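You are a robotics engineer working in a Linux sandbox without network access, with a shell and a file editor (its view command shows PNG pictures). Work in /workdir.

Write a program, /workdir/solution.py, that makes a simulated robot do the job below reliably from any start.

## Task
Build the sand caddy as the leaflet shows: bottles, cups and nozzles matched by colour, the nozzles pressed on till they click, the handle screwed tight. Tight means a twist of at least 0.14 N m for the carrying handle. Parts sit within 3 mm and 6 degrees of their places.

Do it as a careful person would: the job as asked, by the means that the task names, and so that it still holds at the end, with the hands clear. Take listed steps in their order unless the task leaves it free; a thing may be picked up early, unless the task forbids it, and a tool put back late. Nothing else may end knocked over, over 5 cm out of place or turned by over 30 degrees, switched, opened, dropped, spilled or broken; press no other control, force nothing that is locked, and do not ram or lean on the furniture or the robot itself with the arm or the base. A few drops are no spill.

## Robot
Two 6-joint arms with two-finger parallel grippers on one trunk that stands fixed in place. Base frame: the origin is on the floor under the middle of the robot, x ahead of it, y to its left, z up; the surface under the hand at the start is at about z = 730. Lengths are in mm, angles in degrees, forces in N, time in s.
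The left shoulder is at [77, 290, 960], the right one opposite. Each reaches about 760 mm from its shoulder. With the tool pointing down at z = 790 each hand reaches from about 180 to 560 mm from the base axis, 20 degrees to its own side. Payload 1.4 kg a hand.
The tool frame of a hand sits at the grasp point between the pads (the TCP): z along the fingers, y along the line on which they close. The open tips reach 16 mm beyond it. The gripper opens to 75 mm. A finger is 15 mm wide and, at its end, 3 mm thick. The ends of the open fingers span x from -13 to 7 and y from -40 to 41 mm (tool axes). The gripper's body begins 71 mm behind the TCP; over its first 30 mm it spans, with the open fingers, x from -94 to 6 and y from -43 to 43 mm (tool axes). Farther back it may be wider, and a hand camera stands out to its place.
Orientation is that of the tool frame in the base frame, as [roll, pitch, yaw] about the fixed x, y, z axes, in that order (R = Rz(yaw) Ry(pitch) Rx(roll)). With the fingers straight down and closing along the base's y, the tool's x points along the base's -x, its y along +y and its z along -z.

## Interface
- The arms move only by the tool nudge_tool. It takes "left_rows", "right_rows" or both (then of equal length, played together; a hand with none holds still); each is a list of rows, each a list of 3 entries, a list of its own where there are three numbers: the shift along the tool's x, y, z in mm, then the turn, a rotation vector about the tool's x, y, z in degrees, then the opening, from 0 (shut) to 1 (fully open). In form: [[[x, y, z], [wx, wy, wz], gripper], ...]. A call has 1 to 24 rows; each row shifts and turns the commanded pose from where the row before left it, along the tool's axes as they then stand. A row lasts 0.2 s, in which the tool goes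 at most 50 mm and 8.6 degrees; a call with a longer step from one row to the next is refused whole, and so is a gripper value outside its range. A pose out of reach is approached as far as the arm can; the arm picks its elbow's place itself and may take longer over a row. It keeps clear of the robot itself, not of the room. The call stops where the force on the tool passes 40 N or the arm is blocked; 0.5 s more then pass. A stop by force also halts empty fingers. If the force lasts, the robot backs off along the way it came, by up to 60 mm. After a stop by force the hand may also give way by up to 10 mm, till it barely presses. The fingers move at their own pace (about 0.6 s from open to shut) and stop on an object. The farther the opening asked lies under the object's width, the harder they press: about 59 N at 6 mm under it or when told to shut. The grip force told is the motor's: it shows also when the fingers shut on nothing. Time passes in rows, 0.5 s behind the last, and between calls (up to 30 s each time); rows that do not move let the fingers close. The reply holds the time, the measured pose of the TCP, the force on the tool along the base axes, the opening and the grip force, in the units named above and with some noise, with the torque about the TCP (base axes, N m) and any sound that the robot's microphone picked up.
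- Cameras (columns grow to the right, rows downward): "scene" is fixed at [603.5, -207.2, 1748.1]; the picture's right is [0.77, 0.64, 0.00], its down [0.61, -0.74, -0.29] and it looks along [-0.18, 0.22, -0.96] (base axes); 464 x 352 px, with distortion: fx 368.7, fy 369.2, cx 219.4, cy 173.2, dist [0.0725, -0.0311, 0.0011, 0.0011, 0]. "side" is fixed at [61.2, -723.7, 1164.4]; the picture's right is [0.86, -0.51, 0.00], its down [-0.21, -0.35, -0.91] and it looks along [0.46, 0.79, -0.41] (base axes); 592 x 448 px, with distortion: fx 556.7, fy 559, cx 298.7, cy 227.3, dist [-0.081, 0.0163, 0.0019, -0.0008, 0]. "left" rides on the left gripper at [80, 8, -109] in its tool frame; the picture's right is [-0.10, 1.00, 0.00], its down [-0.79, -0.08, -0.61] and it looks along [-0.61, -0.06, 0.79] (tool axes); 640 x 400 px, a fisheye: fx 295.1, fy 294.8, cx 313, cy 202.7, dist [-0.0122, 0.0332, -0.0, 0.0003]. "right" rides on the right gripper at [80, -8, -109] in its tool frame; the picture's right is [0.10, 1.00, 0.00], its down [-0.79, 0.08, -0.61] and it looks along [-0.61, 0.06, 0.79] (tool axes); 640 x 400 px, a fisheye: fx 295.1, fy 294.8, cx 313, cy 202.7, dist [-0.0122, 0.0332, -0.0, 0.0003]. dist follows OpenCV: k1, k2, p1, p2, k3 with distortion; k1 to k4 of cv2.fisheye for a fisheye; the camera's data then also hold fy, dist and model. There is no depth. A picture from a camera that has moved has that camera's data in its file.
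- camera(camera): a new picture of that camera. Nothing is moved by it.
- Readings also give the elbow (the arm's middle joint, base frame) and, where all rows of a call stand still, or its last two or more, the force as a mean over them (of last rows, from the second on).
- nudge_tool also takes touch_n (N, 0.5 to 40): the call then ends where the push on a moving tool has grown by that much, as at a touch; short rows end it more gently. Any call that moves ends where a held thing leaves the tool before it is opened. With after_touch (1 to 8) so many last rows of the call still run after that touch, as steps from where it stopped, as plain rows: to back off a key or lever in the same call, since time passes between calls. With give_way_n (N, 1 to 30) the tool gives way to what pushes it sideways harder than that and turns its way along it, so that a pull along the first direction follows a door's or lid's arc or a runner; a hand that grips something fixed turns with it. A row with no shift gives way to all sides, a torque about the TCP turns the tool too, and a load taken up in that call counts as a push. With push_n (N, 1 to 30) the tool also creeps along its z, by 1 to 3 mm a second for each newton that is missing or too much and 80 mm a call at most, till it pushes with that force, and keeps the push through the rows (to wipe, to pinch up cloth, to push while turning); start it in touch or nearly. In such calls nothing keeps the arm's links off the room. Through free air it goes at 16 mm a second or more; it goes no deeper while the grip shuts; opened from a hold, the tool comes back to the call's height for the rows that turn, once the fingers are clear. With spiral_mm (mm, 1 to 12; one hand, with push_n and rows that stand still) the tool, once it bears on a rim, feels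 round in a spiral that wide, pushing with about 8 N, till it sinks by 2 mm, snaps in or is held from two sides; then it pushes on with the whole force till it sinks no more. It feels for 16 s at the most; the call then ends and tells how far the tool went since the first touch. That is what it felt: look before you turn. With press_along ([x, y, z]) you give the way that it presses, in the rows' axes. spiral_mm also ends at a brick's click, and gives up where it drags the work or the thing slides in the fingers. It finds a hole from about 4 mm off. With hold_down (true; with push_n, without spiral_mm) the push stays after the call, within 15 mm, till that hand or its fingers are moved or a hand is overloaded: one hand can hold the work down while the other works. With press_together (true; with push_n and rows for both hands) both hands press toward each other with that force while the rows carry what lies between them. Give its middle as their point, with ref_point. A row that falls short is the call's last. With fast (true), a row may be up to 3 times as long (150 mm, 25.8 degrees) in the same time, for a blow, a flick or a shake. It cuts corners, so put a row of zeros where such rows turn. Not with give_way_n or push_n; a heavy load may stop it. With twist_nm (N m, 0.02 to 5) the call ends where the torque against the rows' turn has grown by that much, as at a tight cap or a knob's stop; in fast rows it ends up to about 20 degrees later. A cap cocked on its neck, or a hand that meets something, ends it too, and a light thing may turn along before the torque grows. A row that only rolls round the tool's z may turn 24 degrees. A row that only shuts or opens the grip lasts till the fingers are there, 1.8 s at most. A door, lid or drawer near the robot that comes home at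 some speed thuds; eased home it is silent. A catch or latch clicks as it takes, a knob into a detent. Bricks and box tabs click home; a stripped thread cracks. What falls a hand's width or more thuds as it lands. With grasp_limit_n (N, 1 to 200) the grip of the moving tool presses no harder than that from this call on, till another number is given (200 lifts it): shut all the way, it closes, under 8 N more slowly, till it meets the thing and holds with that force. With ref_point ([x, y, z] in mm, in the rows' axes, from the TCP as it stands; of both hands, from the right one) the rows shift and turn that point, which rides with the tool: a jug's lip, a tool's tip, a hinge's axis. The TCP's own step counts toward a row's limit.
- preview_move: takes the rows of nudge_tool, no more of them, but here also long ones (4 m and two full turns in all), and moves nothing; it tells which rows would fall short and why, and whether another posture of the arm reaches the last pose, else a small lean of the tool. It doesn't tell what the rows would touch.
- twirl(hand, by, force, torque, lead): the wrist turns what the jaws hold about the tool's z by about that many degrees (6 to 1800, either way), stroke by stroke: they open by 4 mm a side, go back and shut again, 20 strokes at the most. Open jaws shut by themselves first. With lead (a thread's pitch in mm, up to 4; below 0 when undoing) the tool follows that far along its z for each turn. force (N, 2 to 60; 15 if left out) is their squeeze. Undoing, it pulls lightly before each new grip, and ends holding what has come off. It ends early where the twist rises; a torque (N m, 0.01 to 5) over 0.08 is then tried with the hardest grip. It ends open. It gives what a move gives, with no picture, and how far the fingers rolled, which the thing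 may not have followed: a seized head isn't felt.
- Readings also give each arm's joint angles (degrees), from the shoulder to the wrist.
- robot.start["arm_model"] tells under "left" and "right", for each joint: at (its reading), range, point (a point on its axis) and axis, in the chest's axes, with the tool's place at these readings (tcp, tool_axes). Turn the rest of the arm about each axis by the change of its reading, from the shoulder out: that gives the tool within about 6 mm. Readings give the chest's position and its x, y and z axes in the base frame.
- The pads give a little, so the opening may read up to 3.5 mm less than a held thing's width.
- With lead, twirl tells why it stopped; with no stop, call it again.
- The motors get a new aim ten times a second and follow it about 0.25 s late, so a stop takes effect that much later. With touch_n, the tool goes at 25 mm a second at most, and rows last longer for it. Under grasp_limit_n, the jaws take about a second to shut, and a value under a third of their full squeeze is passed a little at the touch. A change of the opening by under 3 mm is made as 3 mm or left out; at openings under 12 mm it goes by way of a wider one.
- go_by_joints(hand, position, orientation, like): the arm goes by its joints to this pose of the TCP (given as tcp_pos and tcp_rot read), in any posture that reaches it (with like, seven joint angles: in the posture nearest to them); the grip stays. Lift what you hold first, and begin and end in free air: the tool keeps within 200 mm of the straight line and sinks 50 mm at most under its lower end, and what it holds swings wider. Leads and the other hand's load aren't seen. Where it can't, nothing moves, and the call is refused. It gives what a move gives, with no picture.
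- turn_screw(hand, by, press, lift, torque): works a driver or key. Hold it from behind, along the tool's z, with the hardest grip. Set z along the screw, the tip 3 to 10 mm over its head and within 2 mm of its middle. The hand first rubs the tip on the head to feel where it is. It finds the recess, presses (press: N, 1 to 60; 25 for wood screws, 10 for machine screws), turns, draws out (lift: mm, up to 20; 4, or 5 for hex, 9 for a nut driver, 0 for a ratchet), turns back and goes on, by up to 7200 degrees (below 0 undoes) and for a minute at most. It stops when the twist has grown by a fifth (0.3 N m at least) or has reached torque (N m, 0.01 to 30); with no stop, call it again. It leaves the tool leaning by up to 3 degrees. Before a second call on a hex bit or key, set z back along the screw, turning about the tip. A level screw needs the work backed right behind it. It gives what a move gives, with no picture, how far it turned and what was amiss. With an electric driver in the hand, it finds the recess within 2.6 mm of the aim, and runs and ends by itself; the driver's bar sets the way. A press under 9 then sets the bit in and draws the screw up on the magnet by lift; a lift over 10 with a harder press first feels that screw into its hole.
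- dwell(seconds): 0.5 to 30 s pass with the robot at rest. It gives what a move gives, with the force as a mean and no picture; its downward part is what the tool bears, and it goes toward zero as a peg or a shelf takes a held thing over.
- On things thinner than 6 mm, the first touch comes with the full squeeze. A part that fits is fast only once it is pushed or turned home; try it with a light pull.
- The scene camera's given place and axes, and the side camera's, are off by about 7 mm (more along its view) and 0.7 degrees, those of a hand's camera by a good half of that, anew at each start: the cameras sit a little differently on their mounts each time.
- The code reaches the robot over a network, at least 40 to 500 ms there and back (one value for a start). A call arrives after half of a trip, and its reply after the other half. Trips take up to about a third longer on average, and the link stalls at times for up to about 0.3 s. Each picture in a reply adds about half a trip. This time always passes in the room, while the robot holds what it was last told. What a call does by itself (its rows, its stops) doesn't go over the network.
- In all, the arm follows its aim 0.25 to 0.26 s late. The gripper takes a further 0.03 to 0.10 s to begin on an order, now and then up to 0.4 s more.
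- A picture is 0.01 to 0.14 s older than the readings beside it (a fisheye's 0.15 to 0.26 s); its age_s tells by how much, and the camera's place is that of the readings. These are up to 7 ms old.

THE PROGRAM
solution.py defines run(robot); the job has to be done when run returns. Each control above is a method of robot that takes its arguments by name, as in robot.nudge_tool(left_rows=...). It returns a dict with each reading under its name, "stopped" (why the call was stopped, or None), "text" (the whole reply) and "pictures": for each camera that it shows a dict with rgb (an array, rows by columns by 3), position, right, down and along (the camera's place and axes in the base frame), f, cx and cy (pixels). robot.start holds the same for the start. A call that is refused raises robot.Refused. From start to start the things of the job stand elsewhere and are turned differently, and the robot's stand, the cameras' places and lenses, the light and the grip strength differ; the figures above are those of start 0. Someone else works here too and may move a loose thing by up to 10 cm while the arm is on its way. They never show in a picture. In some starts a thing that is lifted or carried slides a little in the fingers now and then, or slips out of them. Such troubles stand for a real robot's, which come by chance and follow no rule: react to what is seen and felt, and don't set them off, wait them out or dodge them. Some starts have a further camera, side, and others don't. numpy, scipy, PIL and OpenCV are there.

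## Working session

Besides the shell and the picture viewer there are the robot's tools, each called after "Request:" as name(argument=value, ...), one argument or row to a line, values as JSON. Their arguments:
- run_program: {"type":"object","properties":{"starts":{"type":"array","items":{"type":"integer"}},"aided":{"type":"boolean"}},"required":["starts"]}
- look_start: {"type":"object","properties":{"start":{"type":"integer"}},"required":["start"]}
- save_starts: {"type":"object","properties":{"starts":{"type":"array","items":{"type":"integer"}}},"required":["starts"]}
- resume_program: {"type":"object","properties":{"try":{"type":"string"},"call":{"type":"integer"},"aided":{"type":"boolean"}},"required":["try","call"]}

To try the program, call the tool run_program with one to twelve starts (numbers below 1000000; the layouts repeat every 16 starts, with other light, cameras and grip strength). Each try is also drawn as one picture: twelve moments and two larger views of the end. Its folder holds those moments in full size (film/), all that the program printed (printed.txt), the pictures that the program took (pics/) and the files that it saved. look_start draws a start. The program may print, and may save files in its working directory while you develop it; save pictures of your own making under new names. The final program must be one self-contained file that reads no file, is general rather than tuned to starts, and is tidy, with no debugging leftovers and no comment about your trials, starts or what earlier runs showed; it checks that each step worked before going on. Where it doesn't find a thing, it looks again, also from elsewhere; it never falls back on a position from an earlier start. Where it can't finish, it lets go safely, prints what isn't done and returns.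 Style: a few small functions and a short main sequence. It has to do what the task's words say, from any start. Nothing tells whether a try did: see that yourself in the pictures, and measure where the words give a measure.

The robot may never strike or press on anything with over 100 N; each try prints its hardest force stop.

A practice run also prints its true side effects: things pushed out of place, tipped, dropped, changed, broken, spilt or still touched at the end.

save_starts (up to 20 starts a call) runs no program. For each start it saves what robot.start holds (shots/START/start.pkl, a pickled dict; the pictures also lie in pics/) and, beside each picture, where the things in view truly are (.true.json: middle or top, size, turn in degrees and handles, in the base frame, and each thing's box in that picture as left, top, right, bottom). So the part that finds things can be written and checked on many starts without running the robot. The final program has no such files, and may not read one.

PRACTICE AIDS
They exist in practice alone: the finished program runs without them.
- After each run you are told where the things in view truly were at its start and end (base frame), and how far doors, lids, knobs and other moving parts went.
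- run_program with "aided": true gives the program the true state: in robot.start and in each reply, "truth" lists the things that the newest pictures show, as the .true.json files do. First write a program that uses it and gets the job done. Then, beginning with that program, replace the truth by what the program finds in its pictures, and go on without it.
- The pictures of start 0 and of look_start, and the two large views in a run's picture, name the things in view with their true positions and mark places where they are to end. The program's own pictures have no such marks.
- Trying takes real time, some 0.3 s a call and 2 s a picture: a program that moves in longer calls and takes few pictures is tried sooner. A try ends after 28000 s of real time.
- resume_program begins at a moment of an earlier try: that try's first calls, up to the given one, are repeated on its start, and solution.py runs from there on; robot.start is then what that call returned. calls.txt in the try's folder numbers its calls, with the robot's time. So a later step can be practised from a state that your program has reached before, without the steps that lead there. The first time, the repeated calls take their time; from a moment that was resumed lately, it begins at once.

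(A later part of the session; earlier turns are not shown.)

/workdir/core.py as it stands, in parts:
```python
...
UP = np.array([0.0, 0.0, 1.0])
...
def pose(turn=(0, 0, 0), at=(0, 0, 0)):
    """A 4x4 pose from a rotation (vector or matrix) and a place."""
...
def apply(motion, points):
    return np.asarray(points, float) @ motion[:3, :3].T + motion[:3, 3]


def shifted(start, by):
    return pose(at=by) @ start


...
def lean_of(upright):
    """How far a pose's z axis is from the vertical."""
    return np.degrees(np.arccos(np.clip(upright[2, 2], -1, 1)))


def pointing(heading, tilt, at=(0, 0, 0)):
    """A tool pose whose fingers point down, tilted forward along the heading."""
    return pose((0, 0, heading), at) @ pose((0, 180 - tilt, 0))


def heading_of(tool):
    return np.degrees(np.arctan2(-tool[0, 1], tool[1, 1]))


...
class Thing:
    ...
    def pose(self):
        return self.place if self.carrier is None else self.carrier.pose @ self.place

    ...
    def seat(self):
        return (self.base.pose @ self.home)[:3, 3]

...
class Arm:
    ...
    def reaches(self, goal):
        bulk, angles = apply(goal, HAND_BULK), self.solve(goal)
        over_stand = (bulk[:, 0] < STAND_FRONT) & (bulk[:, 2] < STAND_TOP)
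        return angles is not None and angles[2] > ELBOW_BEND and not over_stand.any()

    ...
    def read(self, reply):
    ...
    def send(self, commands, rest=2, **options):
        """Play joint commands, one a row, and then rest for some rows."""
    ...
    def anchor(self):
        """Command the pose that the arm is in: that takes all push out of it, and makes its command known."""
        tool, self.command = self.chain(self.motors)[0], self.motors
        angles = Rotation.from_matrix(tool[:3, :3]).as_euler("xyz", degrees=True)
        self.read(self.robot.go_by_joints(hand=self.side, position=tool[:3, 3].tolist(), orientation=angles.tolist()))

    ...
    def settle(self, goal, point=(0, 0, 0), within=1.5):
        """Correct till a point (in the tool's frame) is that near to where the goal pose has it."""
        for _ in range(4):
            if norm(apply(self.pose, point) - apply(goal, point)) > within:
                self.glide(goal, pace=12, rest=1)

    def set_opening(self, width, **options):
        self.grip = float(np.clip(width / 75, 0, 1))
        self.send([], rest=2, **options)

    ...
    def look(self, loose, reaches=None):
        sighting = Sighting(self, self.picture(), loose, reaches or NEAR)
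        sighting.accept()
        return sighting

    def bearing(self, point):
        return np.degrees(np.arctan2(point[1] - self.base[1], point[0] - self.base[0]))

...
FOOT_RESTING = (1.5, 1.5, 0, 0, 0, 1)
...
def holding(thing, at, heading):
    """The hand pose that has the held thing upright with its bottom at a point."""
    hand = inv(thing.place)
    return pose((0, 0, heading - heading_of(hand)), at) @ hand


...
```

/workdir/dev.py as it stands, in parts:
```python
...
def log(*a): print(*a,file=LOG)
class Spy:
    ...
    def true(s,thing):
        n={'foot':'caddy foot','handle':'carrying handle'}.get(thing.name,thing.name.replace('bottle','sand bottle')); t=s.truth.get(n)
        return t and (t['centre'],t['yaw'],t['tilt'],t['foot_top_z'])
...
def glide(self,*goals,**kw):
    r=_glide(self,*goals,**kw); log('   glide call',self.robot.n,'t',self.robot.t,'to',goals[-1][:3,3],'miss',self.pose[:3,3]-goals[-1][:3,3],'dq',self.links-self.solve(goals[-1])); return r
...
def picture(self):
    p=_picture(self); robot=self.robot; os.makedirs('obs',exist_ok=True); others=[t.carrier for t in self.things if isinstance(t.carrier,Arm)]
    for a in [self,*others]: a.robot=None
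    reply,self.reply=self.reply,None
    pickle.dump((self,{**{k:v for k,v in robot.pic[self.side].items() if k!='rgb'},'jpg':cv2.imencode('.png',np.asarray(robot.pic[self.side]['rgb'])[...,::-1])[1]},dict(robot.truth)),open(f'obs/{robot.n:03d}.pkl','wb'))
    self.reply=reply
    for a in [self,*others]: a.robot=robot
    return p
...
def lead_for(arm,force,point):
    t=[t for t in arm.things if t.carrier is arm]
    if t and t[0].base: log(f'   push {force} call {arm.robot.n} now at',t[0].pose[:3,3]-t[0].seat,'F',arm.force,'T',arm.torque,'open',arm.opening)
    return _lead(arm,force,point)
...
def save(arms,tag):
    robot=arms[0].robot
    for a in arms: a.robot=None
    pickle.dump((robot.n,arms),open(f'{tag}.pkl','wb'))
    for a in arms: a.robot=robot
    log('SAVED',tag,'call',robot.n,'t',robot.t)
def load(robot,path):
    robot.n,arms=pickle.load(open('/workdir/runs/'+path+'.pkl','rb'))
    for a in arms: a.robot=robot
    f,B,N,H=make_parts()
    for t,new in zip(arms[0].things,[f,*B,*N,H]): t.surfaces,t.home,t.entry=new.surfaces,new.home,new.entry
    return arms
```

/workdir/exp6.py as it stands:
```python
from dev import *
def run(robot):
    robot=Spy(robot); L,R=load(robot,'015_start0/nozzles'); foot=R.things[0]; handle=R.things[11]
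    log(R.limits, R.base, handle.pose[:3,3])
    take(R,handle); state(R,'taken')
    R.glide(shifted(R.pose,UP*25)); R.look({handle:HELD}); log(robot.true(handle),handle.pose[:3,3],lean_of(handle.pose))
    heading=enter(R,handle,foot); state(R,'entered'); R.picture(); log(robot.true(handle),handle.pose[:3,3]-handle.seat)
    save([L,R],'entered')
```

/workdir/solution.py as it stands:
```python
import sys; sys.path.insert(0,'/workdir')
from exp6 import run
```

Request:
resume_program(
  try="015_start0",
  call=394,
  aided=true,
)

```text
start 0: the program ran to its end; ended at 520 s after 25 calls; force stops 0; side effects: caddy handle is still touched; picture: runs/016_start0/film.png
truly, at the start (base frame, mm): caddy foot middle [512.0, 38.0, 747.0], turned 28.0 degrees; red sand bottle middle [553.0, 227.0, 772.0], turned -140.0 degrees; yellow sand bottle middle [553.0, 415.0, 772.0], turned -65.0 degrees; green sand bottle middle [555.0, 321.0, 772.0], turned -90.0 degrees; blue sand bottle middle [295.0, 350.0, 768.0], turned 129.0 degrees; purple sand bottle middle [469.0, 275.0, 772.0], turned -65.0 degrees; red nozzle middle [532.0, -252.0, 749.0], turned -94.0 degrees; yellow nozzle middle [440.0, -332.0, 749.0], turned -94.0 degrees; green nozzle middle [454.0, -163.0, 749.0], turned -94.0 degrees; blue nozzle middle [448.0, -247.0, 749.0], turned -94.0 degrees; purple nozzle middle [536.0, -167.0, 749.0], turned -94.0 degrees; carrying handle middle [525.0, -347.0, 812.0], turned -94.0 degrees; nozzle tray middle [492.0, -254.0, 738.0], turned -94.0 degrees; bottle tray middle [513.0, 321.0, 737.0], turned -90.0 degrees
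truly, at the end (base frame, mm): caddy foot middle [322.0, 26.0, 747.0], turned 26.0 degrees; red sand bottle middle [347.0, -24.0, 782.0], turned -140.0 degrees; yellow sand bottle middle [377.0, 34.0, 782.0], turned -115.0 degrees; green sand bottle middle [330.0, 81.0, 782.0], turned -171.0 degrees; blue sand bottle middle [272.0, 53.0, 782.0], turned 49.0 degrees; purple sand bottle middle [282.0, -13.0, 782.0], turned -116.0 degrees; red nozzle middle [347.0, -24.0, 827.0], turned -95.0 degrees; yellow nozzle middle [377.0, 34.0, 828.0], turned -39.0 degrees; green nozzle middle [330.0, 81.0, 827.0], turned -57.0 degrees; blue nozzle middle [272.0, 53.0, 827.0], turned -62.0 degrees; purple nozzle middle [282.0, -13.0, 827.0], turned -56.0 degrees; carrying handle middle [322.0, 25.0, 838.0], turned -36.0 degrees; bottle tray middle [513.0, 321.0, 737.0], turned -90.0 degrees; nozzle tray middle [492.0, -254.0, 738.0], turned -94.0 degrees; caddy leaflet middle [756.0, 52.0, 863.0], turned -86.0 degrees
```

```bash
cd /workdir && cat runs/016_start0/dev.txt; ls runs/016_start0/fit
```

```text
[[-148.  173.]
 [ -88.  118.]
 [   2.  175.]
 [ -88.   88.]
 [   2.  178.]
 [-118.  118.]] [  59.98 -300.12  918.9 ] [ 517.37 -366.64  731.89]
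   !! 395 preview_move None ['every row is in reach']
   glide call 396 t 494.7 to [ 517.37 -366.64  920.89] miss [ 1.92 -3.47 -2.16] dq [-0.48  0.67 -0.68 -0.04 -0.31 -0.26]
   fit 1 call 397 handle:0.73/133 moved [-0.5  -0.86 -0.03] pass [-0.02  0.06 -0.01] 0.1s
   glide call 398 t 496.5 to [ 516.87 -367.51  877.86] miss [-0.43 -2.82 -7.2 ] dq [-0.34  1.05 -0.21 -0.12  0.08  0.21]
   glide call 399 t 497.5 to [ 516.87 -367.51  877.86] miss [-0.63  0.1  -4.24] dq [ 0.01  0.44  0.19 -0.21  0.08  0.21]
   glide call 400 t 498.5 to [ 516.87 -367.51  877.86] miss [-1.12  0.5  -2.36] dq [ 0.05  0.12  0.32 -0.11  0.08  0.21]
   glide call 401 t 499.4 to [ 516.87 -367.51  877.86] miss [-0.67  0.4  -1.  ] dq [ 0.05 -0.01  0.24 -0.09  0.06  0.07]
taken call 402 t=500.6 right at [ 516.37 -367.32  877.36] head -8.1 tilt 12.0 lead [ 0.23 -1.01 -0.48  0.38  0.02 -0.1 ] F [ 1.3 -0.4  0.5] T [0.01 0.02 0.  ] open 32.7 59.1
   glide call 403 t 501.8 to [ 516.37 -367.32  902.36] miss [-1.4   0.05 -5.34] dq [-0.01 -0.    1.21 -0.9  -0.   -0.13]
   fit 2 call 404 handle:0.87/126 moved [ 0.98 -0.13  0.79 -0.54  0.24] pass [-0.  0. -0.] 0.1s
([523.0, -346.0, 832.0], -94.0, 0, [753.0, 911.0]) [ 515.17 -368.71  752.3 ] 0.8395340725110002
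   !! 405 preview_move None ['every row is in reach']
   glide call 406 t 506.9 to [322.09  13.9  920.71] miss [-1.9  -0.18 -6.07] dq [ 0.06  0.56  0.51 -0.33 -0.29  0.08]
   fit 3 call 407 handle:0.95/131 foot:0.79/209 moved [-1.4   0.27  1.32 -0.01 -0.34 -0.67  1.01 -0.12] pass [ 0.1  -0.02  0.06] 0.1s
   glide call 408 t 508.4 to [320.24  19.33 912.39] miss [-0.82 -0.59  1.57] dq [-0.08 -0.38  0.23  0.04 -0.41 -0.41]
   glide call 409 t 509.4 to [320.24  19.33 911.39] miss [ 0.13  0.69 -0.18] dq [ 0.05  0.12 -0.14 -0.01 -0.02 -0.09]
   glide call 410 t 510.5 to [320.24  19.33 906.39] miss [ 0.04  0.29 -1.56] dq [ 0.1   0.04  0.29 -0.4   0.29  0.35]
   push [-0.  -0.  -2.5] call 410 now at [-3.29  3.29 10.44] F [0.5 0.4 2.1] T [-0.04  0.05  0.01] open 32.7
   push [-0. -0. -5.] call 410 now at [-3.29  3.29 10.44] F [0.5 0.4 2.1] T [-0.04  0.05  0.01] open 32.7
LOWER handle call 411 aim [ 0.  5. 13.] at [-0.14  5.01  9.76] sunk 2.16 lean 0.2 F [0.5 0.7 7.2]
   glide call 412 t 513.1 to [324.63  16.92 910.23] miss [-1.35 -1.83 -5.18] dq [ 0.07  0.21  0.84 -0.46  0.23  0.09]
   glide call 413 t 514.1 to [324.63  16.92 909.23] miss [-0.93 -1.15 -3.3 ] dq [0.01 0.45 0.04 0.22 0.05 0.09]
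   glide call 414 t 515.0 to [324.63  16.92 909.23] miss [-0.63 -0.77 -2.41] dq [ 0.01  0.47 -0.19  0.35 -0.05 -0.26]
   glide call 415 t 516.0 to [324.63  16.92 909.23] miss [ 0.81  0.8  -1.64] dq [-0.01  0.23  0.01 -0.33 -0.05 -0.24]
   glide call 416 t 517.0 to [324.63  16.92 909.23] miss [0.86 0.91 0.53] dq [-0.01 -0.   -0.11 -0.17 -0.05 -0.19]
   glide call 417 t 518.2 to [324.63  16.92 904.23] miss [-0.65 -0.61 -1.15] dq [-0.01 -0.26  0.67 -0.5  -0.11 -0.15]
   push [-0.  -0.  -2.5] call 417 now at [-0.66 -0.33 10.85] F [ 1.2  2.5 -0.1] T [0. 0. 0.] open 32.7
   push [-0. -0. -5.] call 417 now at [-0.66 -0.33 10.85] F [ 1.2  2.5 -0.1] T [0. 0. 0.] open 32.7
LOWER handle call 418 aim [ 0.  0. 13.] at [-1.39  0.22  8.28] sunk 4.69 lean 0.1 F [0.8 0.3 0.2]
entered call 418 t=519.5 right at [323.92  16.05 900.51] head 50.2 tilt 11.8 lead [-0.08  0.82  0.46  0.63  0.08  0.47] F [0.8 0.3 0.2] T [ 0.05 -0.01 -0.02] open 32.7 58.4
([322.0, 25.0, 838.0], -36.0, 0, [760.0, 917.0]) [-1.05 -0.93  8.28]
SAVED entered call 419 t 519.5
001.jpg
002.jpg
003.jpg
```

View /workdir/runs/016_start0/film.png

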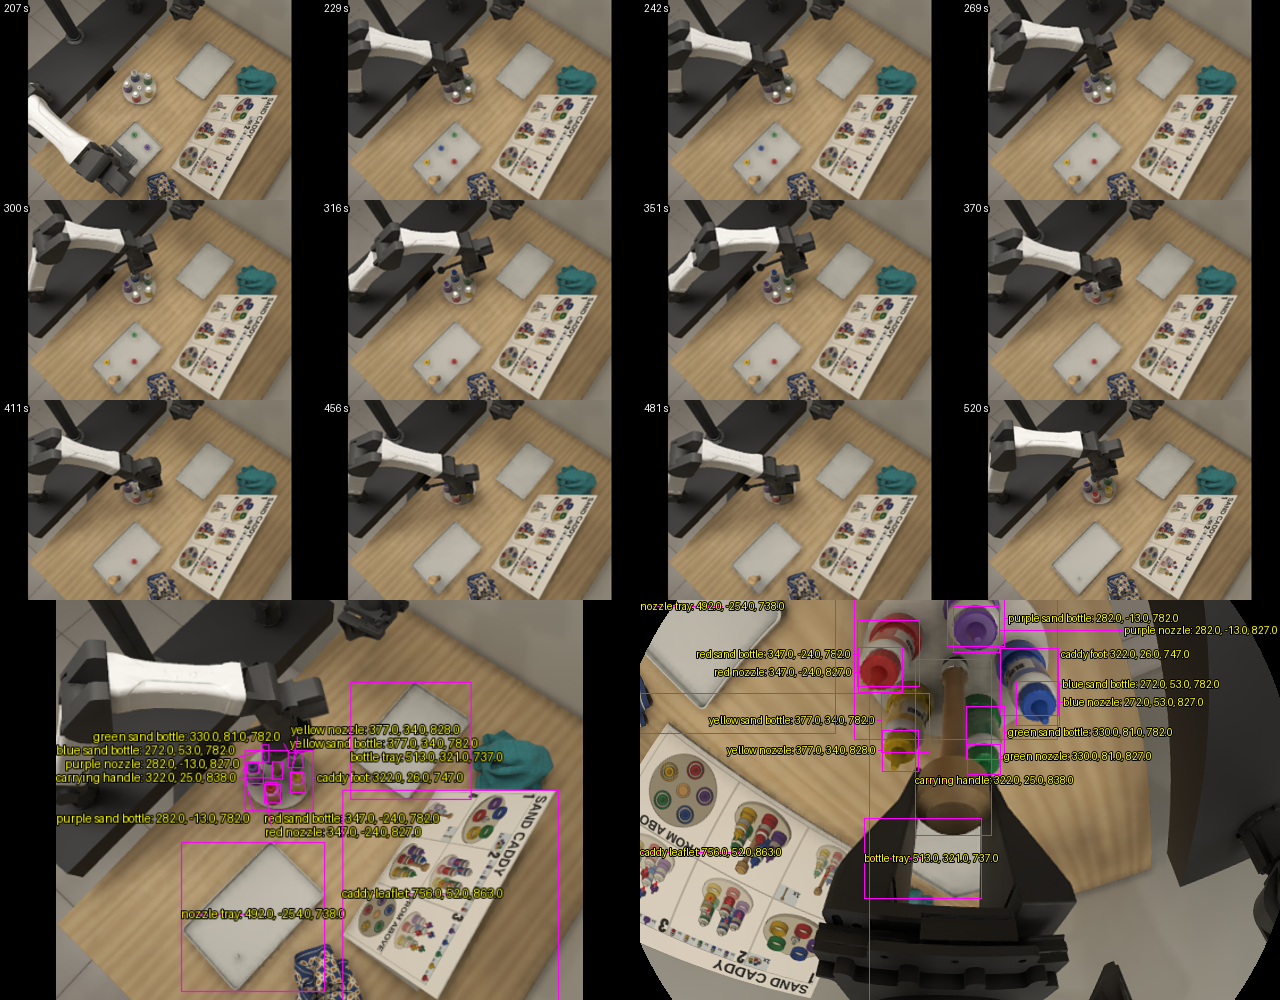

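```bash
cd /workdir && cat > exp7.py <<'E'
from dev import *
def rep(R,handle,tag):
    R.picture(); p=handle.pose
    log(tag,'call',R.robot.n,'at',p[:3,3]-handle.seat,'lean',round(lean_of(p),1),'head',round(heading_of(R.pose),1),'F',R.force,'T',R.torque,'lead',R.command-R.links,'true',R.robot.true(handle),R.robot.true(R.things[0])[:2])
def run(robot):
    robot=Spy(robot); L,R=load(robot,'016_start0/entered'); foot=R.things[0]; handle=R.things[11]
    bottom=handle.place[:3,3]; h=heading_of(R.pose)
    for k in range(2):
        R.send([R.command+R.lead_for(-UP*3,bottom)]); rep(R,handle,'push')
    for k in range(1,7):
        z=handle.pose[2,3]-4; at=np.r_[handle.seat[:2],z]
        goal=holding(handle,at,h-25*k)
        if not R.reaches(goal): break
        R.glide(holding(handle,at,h-25*k+12),goal); rep(R,handle,'turn')
    save([L,R],'turned')
E
echo "import sys; sys.path.insert(0,'/workdir')
from exp7 import run" > solution.py; python3 - <<'E'
import cv2
im=cv2.imread('/workdir/runs/016_start0/film/'+sorted(__import__('os').listdir('/workdir/runs/016_start0/film'))[-1]); print(im.shape)
cv2.imwrite('/tmp/a.png',cv2.resize(im[220:352,90:260],None,fx=5,fy=5,interpolation=cv2.INTER_CUBIC))
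E
```

```text
(400, 640, 3)
```

Request:
resume_program(
  try="016_start0",
  call=419,
  aided=true,
)

```text
start 0: the program ran to its end; ended at 530 s after 12 calls; force stops 0; side effects: caddy handle is still touched; picture: runs/017_start0/film.png
truly, at the start (base frame, mm): caddy foot middle [512.0, 38.0, 747.0], turned 28.0 degrees; red sand bottle middle [553.0, 227.0, 772.0], turned -140.0 degrees; yellow sand bottle middle [553.0, 415.0, 772.0], turned -65.0 degrees; green sand bottle middle [555.0, 321.0, 772.0], turned -90.0 degrees; blue sand bottle middle [295.0, 350.0, 768.0], turned 129.0 degrees; purple sand bottle middle [469.0, 275.0, 772.0], turned -65.0 degrees; red nozzle middle [532.0, -252.0, 749.0], turned -94.0 degrees; yellow nozzle middle [440.0, -332.0, 749.0], turned -94.0 degrees; green nozzle middle [454.0, -163.0, 749.0], turned -94.0 degrees; blue nozzle middle [448.0, -247.0, 749.0], turned -94.0 degrees; purple nozzle middle [536.0, -167.0, 749.0], turned -94.0 degrees; carrying handle middle [525.0, -347.0, 812.0], turned -94.0 degrees; nozzle tray middle [492.0, -254.0, 738.0], turned -94.0 degrees; bottle tray middle [513.0, 321.0, 737.0], turned -90.0 degrees
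truly, at the end (base frame, mm): caddy foot middle [322.0, 26.0, 747.0], turned 26.0 degrees; red sand bottle middle [347.0, -24.0, 782.0], turned -140.0 degrees; yellow sand bottle middle [377.0, 34.0, 782.0], turned -115.0 degrees; green sand bottle middle [330.0, 81.0, 782.0], turned -171.0 degrees; blue sand bottle middle [272.0, 53.0, 783.0], turned 49.0 degrees; purple sand bottle middle [282.0, -13.0, 782.0], turned -116.0 degrees; red nozzle middle [347.0, -24.0, 827.0], turned -95.0 degrees; yellow nozzle middle [377.0, 34.0, 828.0], turned -39.0 degrees; green nozzle middle [330.0, 81.0, 827.0], turned -57.0 degrees; blue nozzle middle [272.0, 53.0, 828.0], turned -62.0 degrees; purple nozzle middle [282.0, -13.0, 827.0], turned -56.0 degrees; carrying handle middle [322.0, 26.0, 832.0], turned -136.0 degrees; bottle tray middle [513.0, 321.0, 737.0], turned -90.0 degrees; nozzle tray middle [492.0, -254.0, 738.0], turned -94.0 degrees; caddy leaflet middle [756.0, 52.0, 863.0], turned -86.0 degrees
```

```bash
cd /workdir && grep -v glide runs/017_start0/dev.txt
```

```text
   push [-0. -0. -3.] call 419 now at [-1.05 -0.93  8.28] F [0.8 0.3 0.2] T [ 0.05 -0.01 -0.02] open 32.7
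push call 421 at [-1.14 -0.47  2.28] lean 0.3 head 50.2 F [1.1 3.4 5.4] T [-0.15 -0.11 -0.01] lead [-0.23  1.21  0.34  1.71  0.11  0.53] true ([322.0, 26.0, 832.0], -36.0, 0, [754.0, 911.0]) ([322.0, 26.0, 747.0], 26.0)
   push [-0. -0. -3.] call 421 now at [-1.14 -0.47  2.28] F [1.1 3.4 5.4] T [-0.15 -0.11 -0.01] open 32.7
push call 423 at [-1.44 -0.83  1.9 ] lean 0.3 head 50.2 F [0.3 1.9 4.7] T [-0.12 -0.11 -0.03] lead [-0.23  1.99  0.89  1.7   0.14  0.52] true ([322.0, 26.0, 832.0], -36.0, 0, [754.0, 911.0]) ([322.0, 26.0, 747.0], 26.0)
turn call 425 at [-0.33  0.05  1.86] lean 0.2 head 25.4 F [1.7 0.8 6.3] T [-0.04  0.17  0.09] lead [-0.32  1.61  0.82 -0.18  0.63  0.62] true ([322.0, 26.0, 832.0], -61.0, 0, [754.0, 911.0]) ([322.0, 26.0, 747.0], 26.0)
turn call 427 at [ 0.25 -0.72  1.82] lean 0.2 head 0.6 F [0.7 1.4 5.7] T [-0.24  0.05  0.06] lead [-0.25  1.58  0.39  0.22  0.63  0.93] true ([322.0, 26.0, 832.0], -85.0, 0, [754.0, 911.0]) ([322.0, 26.0, 747.0], 26.0)
turn call 429 at [-0.22 -1.48  1.83] lean 0.2 head -24.7 F [ 0.  -1.3  2.4] T [-0.01  0.09  0.05] lead [-0.3   1.54 -0.31  0.06  0.36  0.55] true ([322.0, 26.0, 832.0], -111.0, 0, [754.0, 911.0]) ([322.0, 26.0, 747.0], 26.0)
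turn call 431 at [-1.03 -2.62  1.71] lean 0.3 head -49.6 F [-3.9 -2.9  0.8] T [ 0.39 -0.5   0.04] lead [-0.12  1.25 -0.25 -0.37  0.31  0.78] true ([322.0, 26.0, 832.0], -136.0, 0, [754.0, 911.0]) ([322.0, 26.0, 747.0], 26.0)
SAVED turned call 431 t 530.3
```

View /workdir/runs/016_start0/fit/002.jpg

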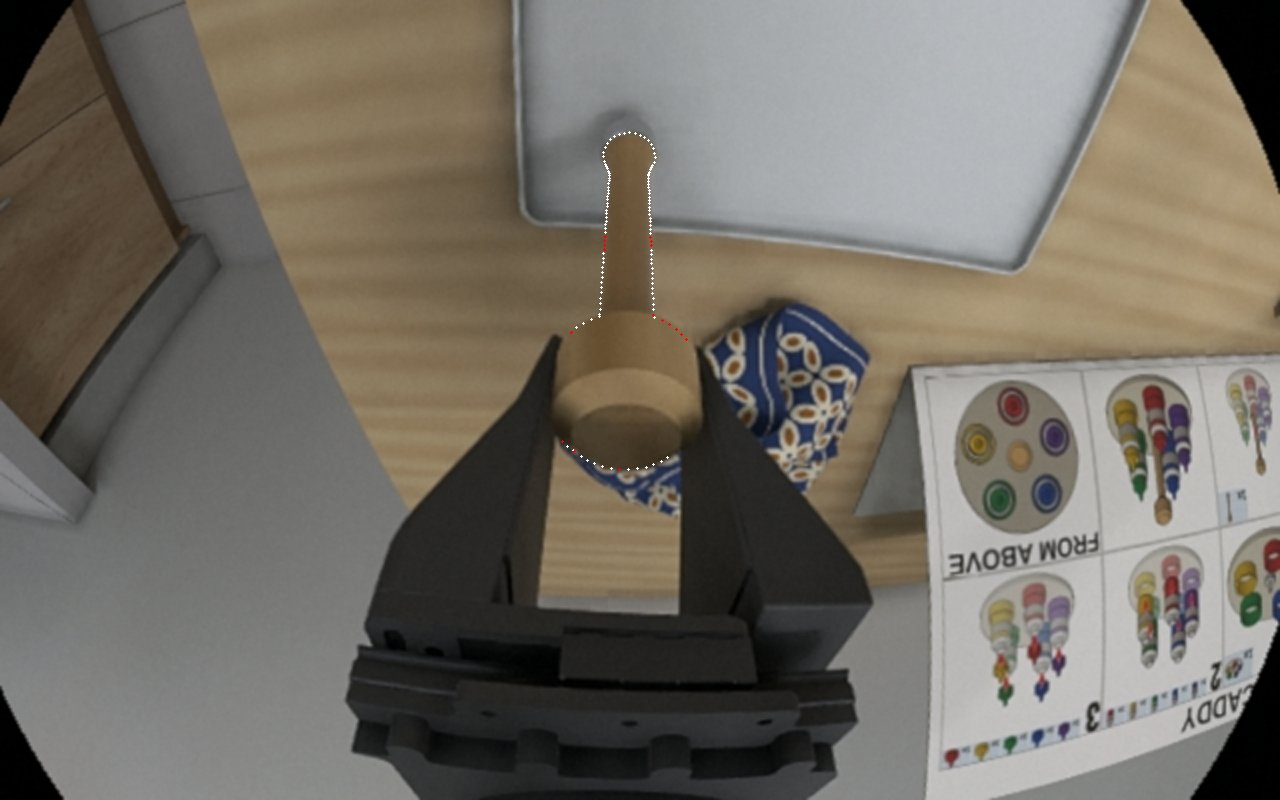

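```bash
cd /workdir && cat > exp8.py <<'E'
from dev import *
def rep(R,handle,tag):
    R.picture(); p=R.pose
    log(tag,'call',R.robot.n,'t',R.robot.t,'at',p[:3,3]-handle.seat,'lean',round(180-lean_of(p),1),'head',round(heading_of(R.pose),1),'F',R.force,'T',R.torque,'q',R.motors,'open',R.opening,'true',R.robot.true(handle),R.robot.true(R.things[0])[:2])
def run(robot):
    robot=Spy(robot); L,R=load(robot,'017_start0/turned'); foot=R.things[0]; handle=R.things[11]
    R.anchor(); R.set_opening(52); handle.carrier,handle.place=foot,shifted(handle.home,UP*3); rep(R,handle,'open')
    point=apply(handle.pose,UP*146); grasp=pointing(R.bearing(point),0,point)
    R.glide(shifted(R.pose,UP*40)); R.glide(shifted(grasp,UP*40)); R.look({handle:(.5,.5,3,0,0,0),foot:FOOT_RESTING}); log(handle.place[:3,3])
    point=apply(handle.pose,UP*146); grasp=pointing(R.bearing(point),0,point)
    R.glide(grasp,pace=10); R.settle(grasp,within=1); rep(R,handle,'there')
    save([L,R],'regrip')
    for k in range(4):
        r=robot.twirl(hand='right',by=360,force=15,torque=0.2,lead=1.25); R.read(r); rep(R,handle,'twirl'); log(r['text'])
E
echo "import sys; sys.path.insert(0,'/workdir')
from exp8 import run" > solution.py
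```

```text
(no output)
```

Request:
resume_program(
  try="017_start0",
  call=431,
  aided=true,
)

```text
start 0: the program ran to its end; ended at 821 s after 20 calls; force stops 0; side effects: none; picture: runs/018_start0/film.png
truly, at the start (base frame, mm): caddy foot middle [512.0, 38.0, 747.0], turned 28.0 degrees; red sand bottle middle [553.0, 227.0, 772.0], turned -140.0 degrees; yellow sand bottle middle [553.0, 415.0, 772.0], turned -65.0 degrees; green sand bottle middle [555.0, 321.0, 772.0], turned -90.0 degrees; blue sand bottle middle [295.0, 350.0, 768.0], turned 129.0 degrees; purple sand bottle middle [469.0, 275.0, 772.0], turned -65.0 degrees; red nozzle middle [532.0, -252.0, 749.0], turned -94.0 degrees; yellow nozzle middle [440.0, -332.0, 749.0], turned -94.0 degrees; green nozzle middle [454.0, -163.0, 749.0], turned -94.0 degrees; blue nozzle middle [448.0, -247.0, 749.0], turned -94.0 degrees; purple nozzle middle [536.0, -167.0, 749.0], turned -94.0 degrees; carrying handle middle [525.0, -347.0, 812.0], turned -94.0 degrees; nozzle tray middle [492.0, -254.0, 738.0], turned -94.0 degrees; bottle tray middle [513.0, 321.0, 737.0], turned -90.0 degrees
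truly, at the end (base frame, mm): caddy foot middle [322.0, 26.0, 747.0], turned 26.0 degrees; red sand bottle middle [347.0, -24.0, 782.0], turned -140.0 degrees; yellow sand bottle middle [377.0, 34.0, 782.0], turned -115.0 degrees; green sand bottle middle [330.0, 81.0, 782.0], turned -171.0 degrees; blue sand bottle middle [272.0, 53.0, 782.0], turned 49.0 degrees; purple sand bottle middle [282.0, -13.0, 782.0], turned -116.0 degrees; red nozzle middle [347.0, -24.0, 827.0], turned -95.0 degrees; yellow nozzle middle [377.0, 34.0, 828.0], turned -39.0 degrees; green nozzle middle [330.0, 81.0, 827.0], turned -57.0 degrees; blue nozzle middle [272.0, 53.0, 827.0], turned -62.0 degrees; purple nozzle middle [282.0, -13.0, 827.0], turned -56.0 degrees; carrying handle middle [322.0, 26.0, 830.0], turned 0.0 degrees; bottle tray middle [513.0, 321.0, 737.0], turned -90.0 degrees; nozzle tray middle [492.0, -254.0, 738.0], turned -94.0 degrees; caddy leaflet middle [756.0, 52.0, 863.0], turned -86.0 degrees
```

```bash
cd /workdir && grep -v '^left_\|^chest' runs/018_start0/dev.txt
```

```text
open call 434 t 532.4 at [ -0.19  -3.03 143.49] lean 11.9 head -49.6 F [-0.2 -0.1  0.9] T [-0.03  0.03  0.  ] q [49.27 32.9  79.92 66.61 98.02 96.51] open 51.5 true ([322.0, 26.0, 832.0], -136.0, 0, [754.0, 911.0]) ([322.0, 26.0, 747.0], 26.0)
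   glide call 435 t 533.9 to [323.48  13.45 934.49] miss [-0.06  0.06 -2.29] dq [ 0.01  0.67 -0.53  0.45 -0.   -0.04]
   glide call 436 t 538.1 to [323.67  16.48 940.  ] miss [-0.23  0.28 -0.62] dq [-0.02  0.25 -0.26  0.18 -0.15  0.09]
   fit 1 call 437 handle:0.95/111 foot:0.79/210 moved [ 0.18  0.16 -1.36 -0.08 -1.84  0.2 ] pass [-0.12 -0.1   0.02] 0.1s
[ 0.18  0.16 22.64]
   glide call 438 t 540.4 to [322.19  15.69 898.64] miss [-1.38 -1.51 -3.32] dq [ 0.03  0.37  0.26  0.13 -0.06 -0.36]
   glide call 439 t 541.3 to [322.19  15.69 898.64] miss [-0.05  0.97 -0.62] dq [ 0.07 -0.25  0.51 -0.63 -0.07 -0.08]
   glide call 440 t 542.3 to [322.19  15.69 898.64] miss [-1.04 -0.23 -0.35] dq [ 0.07 -0.21  0.45 -0.21 -0.07 -0.08]
   glide call 441 t 543.3 to [322.19  15.69 898.64] miss [0.18 1.31 3.87] dq [ 0.07 -0.16 -0.67  0.45 -0.07 -0.05]
   glide call 442 t 544.2 to [322.19  15.69 898.64] miss [-0.25  1.01  1.01] dq [ 0.07 -0.06 -0.15  0.03 -0.07  0.16]
there call 443 t 544.2 at [ -0.03   0.92 148.65] lean 0.2 head 50.2 F [ 0.5 -0.6  0.6] T [ 0.03 -0.01 -0.01] q [51.14 44.65 60.47 72.58 86.44 -1.58] open 51.5 true ([322.0, 26.0, 832.0], -136.0, 0, [754.0, 911.0]) ([322.0, 26.0, 747.0], 26.0)
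SAVED regrip call 443 t 544.2
   !! 444 twirl None ['fingers rolled: 221.0', 'strokes: 5']
twirl call 445 t 620.7 at [ -1.01   2.15 149.62] lean 2.3 head -46.0 F [0.3 0.2 0.3] T [-0.04  0.02  0.02] q [45.42 34.83 76.6  68.62 87.3  89.  ] open 74.9 true ([322.0, 26.0, 831.0], 6.0, 0, [753.0, 910.0]) ([322.0, 26.0, 747.0], 26.0)
t: 620.7
right_tcp_pos: [317.9, 35.2, 904.8]
right_tcp_rot: [180.0, -2.7, 136.4]
right_wrist_force: [0.3, 0.2, 0.3]
right_mean force: [0.45, 0.34, 0.34]
right_torque: [-0.04, 0.02, 0.02]
right_opening: 74.9
right_grasp_force: 0.1
right_joint angles: [45.4, 34.8, 0.0, 76.8, 68.5, 87.3, 89.0]
right_elbow: [180.0, -179.0, 1176.9]
stops so far: 2
fingers rolled: 221.0
strokes: 5
   !! 446 twirl None ['fingers rolled: 139.0', 'strokes: 3']
twirl call 447 t 682.7 at [ -0.7    1.26 155.43] lean 1.0 head -56.7 F [0.6 1.4 0.2] T [0.   0.02 0.01] q [45.47 30.45 82.13 65.33 87.22 99.74] open 74.6 true ([322.0, 26.0, 831.0], -132.0, 0, [752.0, 909.0]) ([322.0, 26.0, 747.0], 26.0)
t: 682.7
right_tcp_pos: [317.5, 34.7, 911.2]
right_tcp_rot: [178.4, -3.1, 125.8]
right_wrist_force: [0.6, 1.4, 0.2]
right_mean force: [0.7, 0.58, 0.57]
right_torque: [0.0, 0.02, 0.01]
right_opening: 74.6
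right_grasp_force: 0.1
right_joint angles: [45.4, 30.4, 0.0, 82.2, 65.3, 87.3, 99.7]
right_elbow: [168.0, -190.0, 1187.9]
stops so far: 2
fingers rolled: 139.0
strokes: 3
   !! 448 twirl None ['fingers rolled: 89.0', 'strokes: 3']
twirl call 449 t 758.9 at [ -0.19   1.19 145.68] lean 1.5 head -45.6 F [ 0.  -0.8  0. ] T [-0.01  0.04  0.02] q [45.53 32.43 81.22 63.82 87.73 88.51] open 74.6 true ([322.0, 26.0, 831.0], 140.0, 0, [752.0, 909.0]) ([322.0, 26.0, 747.0], 26.0)
t: 758.9
right_tcp_pos: [317.9, 34.6, 901.1]
right_tcp_rot: [177.4, -2.2, 137.1]
right_wrist_force: [0.0, -0.8, 0.0]
right_mean force: [-0.05, 0.29, 0.12]
right_torque: [-0.01, 0.04, 0.02]
right_opening: 74.6
right_grasp_force: 0.1
right_joint angles: [45.5, 32.4, 0.0, 81.3, 63.8, 87.8, 88.6]
right_elbow: [173.1, -185.0, 1182.9]
stops so far: 2
fingers rolled: 89.0
strokes: 3
   !! 450 twirl None ['fingers rolled: 144.0', 'strokes: 3']
twirl call 451 t 821.1 at [  0.61  -1.08 148.76] lean 3.3 head -51.5 F [-1.1 -1.3  0.1] T [-0.04  0.03  0.04] q [45.82 29.3  85.29 61.1  88.64 94.61] open 74.9 true ([322.0, 26.0, 830.0], 0.0, 0, [752.0, 909.0]) ([322.0, 26.0, 747.0], 26.0)
t: 821.1
right_tcp_pos: [317.5, 33.3, 904.4]
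right_tcp_rot: [175.8, -1.7, 131.3]
right_wrist_force: [-1.1, -1.3, 0.1]
right_mean force: [-1.18, -1.19, 0.23]
right_torque: [-0.04, 0.03, 0.04]
right_opening: 74.9
right_grasp_force: 0.1
right_joint angles: [45.8, 29.3, 0.0, 85.3, 61.0, 88.7, 94.6]
right_elbow: [164.0, -193.0, 1190.1]
stops so far: 2
fingers rolled: 144.0
strokes: 3
```

```bash
cd /workdir && cat > exp9.py <<'E'
from dev import *
def rep(R,handle,tag,pic=True):
    if pic: R.picture()
    p=R.pose
    log(tag,'call',R.robot.n,'t',R.robot.t,'at',p[:3,3]-handle.seat,'head',round(heading_of(R.pose),1),'F',R.force,'T',R.torque,'lead',(R.command-R.motors)[3:],'open',R.opening,R.squeeze,*(['true',R.robot.true(handle),R.robot.true(R.things[0])[:2]] if pic else []))
def run(robot):
    robot=Spy(robot); L,R=load(robot,'018_start0/regrip'); foot=R.things[0]; handle=R.things[11]
    point=apply(handle.pose,UP*146); b=R.bearing(point)
    def at(turn,dz=0): return pointing(b+turn,10.4,point+UP*dz)
    for k in range(7):
        R.glide(*[at(t) for t in range(int(heading_of(R.pose)-b)+10,90,20)],at(90)); R.settle(at(90))
        R.set_opening(0,grasp_limit_n=10); R.send([],rest=4); rep(R,handle,'shut',False)
        for t in (90,45,0,-45):
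            R.glide(*[at(t-d,-2) for d in (15,30,45)]); rep(R,handle,'turn',t==-45 or k>3)
        R.set_opening(52)
    save([L,R],'tight')
E
echo "import sys; sys.path.insert(0,'/workdir')
from exp9 import run" > solution.py
```

```text
(no output)
```

Request:
resume_program(
  try="018_start0",
  call=443,
  aided=true,
)

```text
start 0: the program ran to its end; ended at 744 s after 103 calls; force stops 0; side effects: none; picture: runs/019_start0/film.png
truly, at the start (base frame, mm): caddy foot middle [512.0, 38.0, 747.0], turned 28.0 degrees; red sand bottle middle [553.0, 227.0, 772.0], turned -140.0 degrees; yellow sand bottle middle [553.0, 415.0, 772.0], turned -65.0 degrees; green sand bottle middle [555.0, 321.0, 772.0], turned -90.0 degrees; blue sand bottle middle [295.0, 350.0, 768.0], turned 129.0 degrees; purple sand bottle middle [469.0, 275.0, 772.0], turned -65.0 degrees; red nozzle middle [532.0, -252.0, 749.0], turned -94.0 degrees; yellow nozzle middle [440.0, -332.0, 749.0], turned -94.0 degrees; green nozzle middle [454.0, -163.0, 749.0], turned -94.0 degrees; blue nozzle middle [448.0, -247.0, 749.0], turned -94.0 degrees; purple nozzle middle [536.0, -167.0, 749.0], turned -94.0 degrees; carrying handle middle [525.0, -347.0, 812.0], turned -94.0 degrees; nozzle tray middle [492.0, -254.0, 738.0], turned -94.0 degrees; bottle tray middle [513.0, 321.0, 737.0], turned -90.0 degrees
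truly, at the end (base frame, mm): caddy foot middle [322.0, 26.0, 747.0], turned 26.0 degrees; red sand bottle middle [347.0, -24.0, 782.0], turned -140.0 degrees; yellow sand bottle middle [377.0, 34.0, 782.0], turned -115.0 degrees; green sand bottle middle [331.0, 81.0, 782.0], turned -171.0 degrees; blue sand bottle middle [272.0, 53.0, 782.0], turned 49.0 degrees; purple sand bottle middle [282.0, -13.0, 782.0], turned -116.0 degrees; red nozzle middle [347.0, -24.0, 827.0], turned -95.0 degrees; yellow nozzle middle [377.0, 34.0, 828.0], turned -39.0 degrees; green nozzle middle [331.0, 81.0, 827.0], turned -57.0 degrees; blue nozzle middle [272.0, 53.0, 827.0], turned -62.0 degrees; purple nozzle middle [282.0, -13.0, 827.0], turned -56.0 degrees; carrying handle middle [322.0, 26.0, 829.0], turned -36.0 degrees; bottle tray middle [513.0, 321.0, 737.0], turned -90.0 degrees; nozzle tray middle [492.0, -254.0, 738.0], turned -94.0 degrees; caddy leaflet middle [756.0, 52.0, 863.0], turned -86.0 degrees
```

```bash
cd /workdir && grep -v '^left_\|^chest\|glide' runs/019_start0/dev.txt
```

```text
shut call 450 t 557.3 at [  1.39  -0.3  148.95] head 140.0 F [0.8 0.9 1.3] T [-0.07  0.03 -0.02] lead [0.46 0.13 0.23] open 33.3 11.8
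turn call 451 t 560.1 at [  0.38  -1.12 148.31] head 95.4 F [ 0.  -0.9  1.5] T [-0.03  0.11  0.04] lead [-0.79 -0.    0.46] open 33.3 11.3
turn call 452 t 562.9 at [ -0.2   -1.91 148.05] head 50.7 F [-2.4 -1.9  2.2] T [-0.04  0.06  0.05] lead [-0.93  0.3   0.81] open 33.3 12.2
turn call 453 t 565.6 at [ -1.42  -0.7  147.77] head 5.6 F [-1.3 -1.5  1.6] T [0.04 0.09 0.06] lead [-0.09  0.52  0.58] open 33.3 12.1
turn call 455 t 568.4 at [ -1.43   0.46 147.55] head -39.5 F [-0.6  0.2  3.1] T [0.05 0.02 0.01] lead [-0.06  0.99  0.55] open 33.3 12.5 true ([322.0, 26.0, 831.0], 45.0, 0, [753.0, 910.0]) ([322.0, 26.0, 747.0], 26.0)
shut call 464 t 586.7 at [ -0.05   0.66 148.38] head 140.3 F [-1.6 -1.8  0.5] T [ 0.11 -0.06  0.01] lead [ 0.48 -0.06 -0.17] open 33.3 11.8
turn call 465 t 589.5 at [  0.86   0.27 148.08] head 95.2 F [-0.1  0.4  1.8] T [-0.06  0.1  -0.02] lead [-0.6   0.48  0.36] open 33.3 12.3
turn call 466 t 592.3 at [  0.6   -0.61 147.54] head 50.5 F [-0.5 -1.   1.9] T [-0.07  0.07  0.02] lead [-0.39  0.48  0.67] open 33.3 12.5
turn call 467 t 595.1 at [ -0.14  -0.62 147.28] head 5.3 F [ 0.  -0.2  2.2] T [0.13 0.06 0.04] lead [-0.09  0.34  0.36] open 33.3 12.4
turn call 469 t 597.9 at [ -0.64  -0.46 146.83] head -39.3 F [-0.5  0.1  2.9] T [0.02 0.03 0.06] lead [-0.01  0.58  0.75] open 33.3 12.1 true ([322.0, 26.0, 831.0], -135.0, 0, [752.0, 909.0]) ([322.0, 26.0, 747.0], 26.0)
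shut call 477 t 614.6 at [  0.84   0.73 149.13] head 140.3 F [-0.8  0.2  0.4] T [ 0.06 -0.02  0.01] lead [-0.29  0.17 -0.1 ] open 33.3 12.0
turn call 478 t 617.4 at [  0.58  -0.13 148.71] head 95.5 F [0.3 0.8 1.4] T [-0.04  0.12  0.05] lead [-0.71  0.38  0.6 ] open 33.3 12.4
turn call 479 t 620.1 at [  0.22  -0.49 147.97] head 50.1 F [-2.2 -2.1  1.6] T [0.09 0.07 0.04] lead [-0.57  0.27  0.2 ] open 33.3 12.1
turn call 480 t 622.9 at [ -0.35  -0.61 147.93] head 5.5 F [-1.3 -0.9  1.6] T [-0.03 -0.04  0.04] lead [0.23 0.54 0.62] open 33.3 11.7
turn call 482 t 625.7 at [ -0.71  -0.26 147.45] head -39.6 F [-0.8 -1.2  2.1] T [0.04 0.05 0.08] lead [-0.02  0.38  0.36] open 33.3 11.5 true ([322.0, 26.0, 830.0], 45.0, 0, [752.0, 909.0]) ([322.0, 26.0, 747.0], 26.0)
shut call 491 t 644.4 at [  1.62  -0.52 149.26] head 139.8 F [-1.  -0.3 -1. ] T [ 0.05 -0.09  0.05] lead [ 0.29  0.19 -0.1 ] open 33.3 11.9
turn call 492 t 647.2 at [  0.09  -0.71 149.01] head 95.4 F [ 0.3 -0.9  2. ] T [-0.03  0.23  0.04] lead [-0.94 -0.01  0.39] open 33.3 12.3
turn call 493 t 650.0 at [ -0.38  -1.49 148.52] head 50.4 F [-1.6 -0.6  2.6] T [-0.01  0.02  0.04] lead [-0.87  0.23  0.47] open 33.3 11.9
turn call 494 t 652.8 at [ -1.13  -0.7  148.29] head 5.7 F [-1.2 -0.4  2.7] T [0.08 0.   0.06] lead [-0.44  0.53  0.69] open 33.3 12.3
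turn call 496 t 655.6 at [ -1.42   0.36 147.99] head -39.5 F [-0.2  0.1  3.8] T [ 0.06 -0.03  0.02] lead [-0.3   0.78  0.47] open 33.3 11.6 true ([322.0, 26.0, 830.0], -135.0, 0, [751.0, 908.0]) ([322.0, 26.0, 747.0], 26.0)
shut call 505 t 674.0 at [  0.18   1.34 148.35] head 140.5 F [0.6 0.9 0.5] T [-0.02 -0.02  0.05] lead [ 0.39  0.03 -0.24] open 33.3 12.2
turn call 507 t 676.8 at [  0.68   0.37 148.08] head 95.5 F [0.4 1.1 1.9] T [-0.04  0.18 -0.01] lead [-0.53  0.45  0.59] open 33.3 12.3 true ([322.0, 26.0, 829.0], -180.0, 0, [751.0, 908.0]) ([322.0, 26.0, 747.0], 26.0)
turn call 509 t 679.8 at [  0.71  -0.11 147.44] head 50.5 F [-1.  -1.6  0.1] T [0.   0.01 0.02] lead [-0.43  0.48  0.64] open 33.3 12.2 true ([322.0, 26.0, 829.0], 135.0, 0, [751.0, 908.0]) ([322.0, 26.0, 747.0], 26.0)
turn call 511 t 682.7 at [  0.45  -0.53 147.07] head 5.4 F [-1.1 -1.6  1.9] T [0.04 0.   0.02] lead [0.12 0.38 0.53] open 33.3 12.0 true ([322.0, 26.0, 829.0], 90.0, 0, [751.0, 908.0]) ([322.0, 26.0, 747.0], 26.0)
turn call 513 t 685.6 at [ -0.54  -0.86 146.85] head -39.6 F [-1.8 -1.7  1.4] T [0.04 0.04 0.04] lead [-0.    0.47  0.46] open 33.3 11.8 true ([322.0, 26.0, 829.0], 45.0, 0, [750.0, 907.0]) ([322.0, 26.0, 747.0], 26.0)
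shut call 521 t 702.2 at [  1.7   -0.41 148.89] head 140.3 F [ 1.9  1.5 -0.5] T [0.02 0.03 0.  ] lead [ 0.12 -0.01 -0.02] open 33.3 10.4
turn call 523 t 705.0 at [  0.38  -0.92 148.11] head 95.5 F [-1.  -1.4  0.4] T [-0.03  0.19  0.04] lead [-0.79  0.01  0.54] open 33.3 10.3 true ([322.0, 26.0, 829.0], 0.0, 0, [750.0, 907.0]) ([322.0, 26.0, 747.0], 26.0)
turn call 525 t 707.9 at [  0.23  -0.32 147.66] head 51.2 F [-0.7 -0.7  1.5] T [-0.03  0.11  0.12] lead [-1.07  0.28  1.16] open 33.3 9.5 true ([322.0, 26.0, 829.0], -30.0, 0, [750.0, 907.0]) ([322.0, 26.0, 747.0], 26.0)
turn call 527 t 710.8 at [ -0.16  -0.52 146.96] head 6.5 F [-0.2  0.1  3.2] T [0.02 0.04 0.18] lead [0.32 0.63 1.57] open 33.3 9.7 true ([322.0, 26.0, 829.0], -35.0, 0, [750.0, 907.0]) ([322.0, 26.0, 747.0], 26.0)
turn call 529 t 713.7 at [ -0.45  -0.76 145.65] head -38.5 F [-1.3 -0.5  2.7] T [0.02 0.   0.15] lead [0.48 0.43 1.55] open 33.3 10.1 true ([322.0, 26.0, 829.0], -36.0, 0, [750.0, 907.0]) ([322.0, 26.0, 747.0], 26.0)
shut call 537 t 730.8 at [  0.94   0.43 148.47] head 140.3 F [0.4 0.3 0. ] T [-0.04  0.02  0.05] lead [-0.19 -0.07  0.17] open 33.3 14.2
turn call 539 t 733.6 at [  0.74   2.16 148.56] head 96.3 F [ 0.5 -0.2  0.4] T [-0.02  0.05  0.17] lead [-0.52  0.44  1.23] open 33.3 10.6 true ([322.0, 26.0, 829.0], -36.0, 0, [750.0, 907.0]) ([322.0, 26.0, 747.0], 26.0)
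turn call 541 t 736.5 at [  1.22   0.46 147.72] head 51.8 F [-0.7 -1.   1.5] T [0.05 0.05 0.19] lead [-0.06  0.57  1.82] open 33.3 11.3 true ([322.0, 26.0, 829.0], -36.0, 0, [750.0, 907.0]) ([322.0, 26.0, 747.0], 26.0)
turn call 543 t 739.4 at [  1.72  -0.45 146.72] head 6.3 F [-1.4 -1.5  0. ] T [0.12 0.04 0.18] lead [0.13 0.24 1.43] open 33.3 10.7 true ([322.0, 26.0, 829.0], -36.0, 0, [750.0, 907.0]) ([322.0, 26.0, 747.0], 26.0)
turn call 545 t 742.3 at [ -0.83  -0.25 146.05] head -38.4 F [ 0.5 -0.5  1.8] T [0.09 0.   0.17] lead [0.38 0.42 1.57] open 33.3 11.4 true ([322.0, 26.0, 829.0], -36.0, 0, [750.0, 907.0]) ([322.0, 26.0, 747.0], 26.0)
SAVED tight call 546 t 743.6
```

```bash
cd /workdir && cat > exp10.py <<'E'
from exp9 import *
def run(robot):
    robot=Spy(robot); L,R=load(robot,'019_start0/tight'); foot=R.things[0]; handle=R.things[11]
    point=apply(handle.pose,UP*144); b=R.bearing(point)
    def at(turn,dz=0): return pointing(b+turn,10.4,point+UP*dz)
    for g in (14,18,24,32,45):
        R.glide(*[at(t) for t in range(int(heading_of(R.pose)-b)+10,40,20)],at(40)); R.settle(at(40))
        R.set_opening(0,grasp_limit_n=g); R.send([],rest=4); rep(R,handle,f'shut {g}',False)
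        for t in (40,15,-10):
            R.glide(*[at(t-d,-2) for d in (12,25)]); rep(R,handle,'turn',t==-10)
        R.set_opening(52)
E
echo "import sys; sys.path.insert(0,'/workdir')
from exp10 import run" > solution.py
```

```text
(no output)
```

Request:
resume_program(
  try="019_start0",
  call=546,
  aided=true,
)

```text
start 0: the program ran to its end; ended at 839 s after 60 calls; force stops 0; side effects: none; picture: runs/020_start0/film.png
truly, at the start (base frame, mm): caddy foot middle [512.0, 38.0, 747.0], turned 28.0 degrees; red sand bottle middle [553.0, 227.0, 772.0], turned -140.0 degrees; yellow sand bottle middle [553.0, 415.0, 772.0], turned -65.0 degrees; green sand bottle middle [555.0, 321.0, 772.0], turned -90.0 degrees; blue sand bottle middle [295.0, 350.0, 768.0], turned 129.0 degrees; purple sand bottle middle [469.0, 275.0, 772.0], turned -65.0 degrees; red nozzle middle [532.0, -252.0, 749.0], turned -94.0 degrees; yellow nozzle middle [440.0, -332.0, 749.0], turned -94.0 degrees; green nozzle middle [454.0, -163.0, 749.0], turned -94.0 degrees; blue nozzle middle [448.0, -247.0, 749.0], turned -94.0 degrees; purple nozzle middle [536.0, -167.0, 749.0], turned -94.0 degrees; carrying handle middle [525.0, -347.0, 812.0], turned -94.0 degrees; nozzle tray middle [492.0, -254.0, 738.0], turned -94.0 degrees; bottle tray middle [513.0, 321.0, 737.0], turned -90.0 degrees
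truly, at the end (base frame, mm): caddy foot middle [322.0, 26.0, 747.0], turned 26.0 degrees; red sand bottle middle [346.0, -24.0, 782.0], turned -140.0 degrees; yellow sand bottle middle [377.0, 34.0, 782.0], turned -115.0 degrees; green sand bottle middle [331.0, 81.0, 782.0], turned -172.0 degrees; blue sand bottle middle [272.0, 53.0, 782.0], turned 49.0 degrees; purple sand bottle middle [282.0, -13.0, 782.0], turned -116.0 degrees; red nozzle middle [346.0, -24.0, 827.0], turned -95.0 degrees; yellow nozzle middle [377.0, 33.0, 828.0], turned -39.0 degrees; green nozzle middle [331.0, 81.0, 827.0], turned -57.0 degrees; blue nozzle middle [272.0, 53.0, 827.0], turned -62.0 degrees; purple nozzle middle [282.0, -13.0, 827.0], turned -56.0 degrees; carrying handle middle [322.0, 26.0, 829.0], turned -36.0 degrees; bottle tray middle [513.0, 321.0, 737.0], turned -90.0 degrees; nozzle tray middle [492.0, -254.0, 738.0], turned -94.0 degrees; caddy leaflet middle [756.0, 52.0, 863.0], turned -86.0 degrees
```

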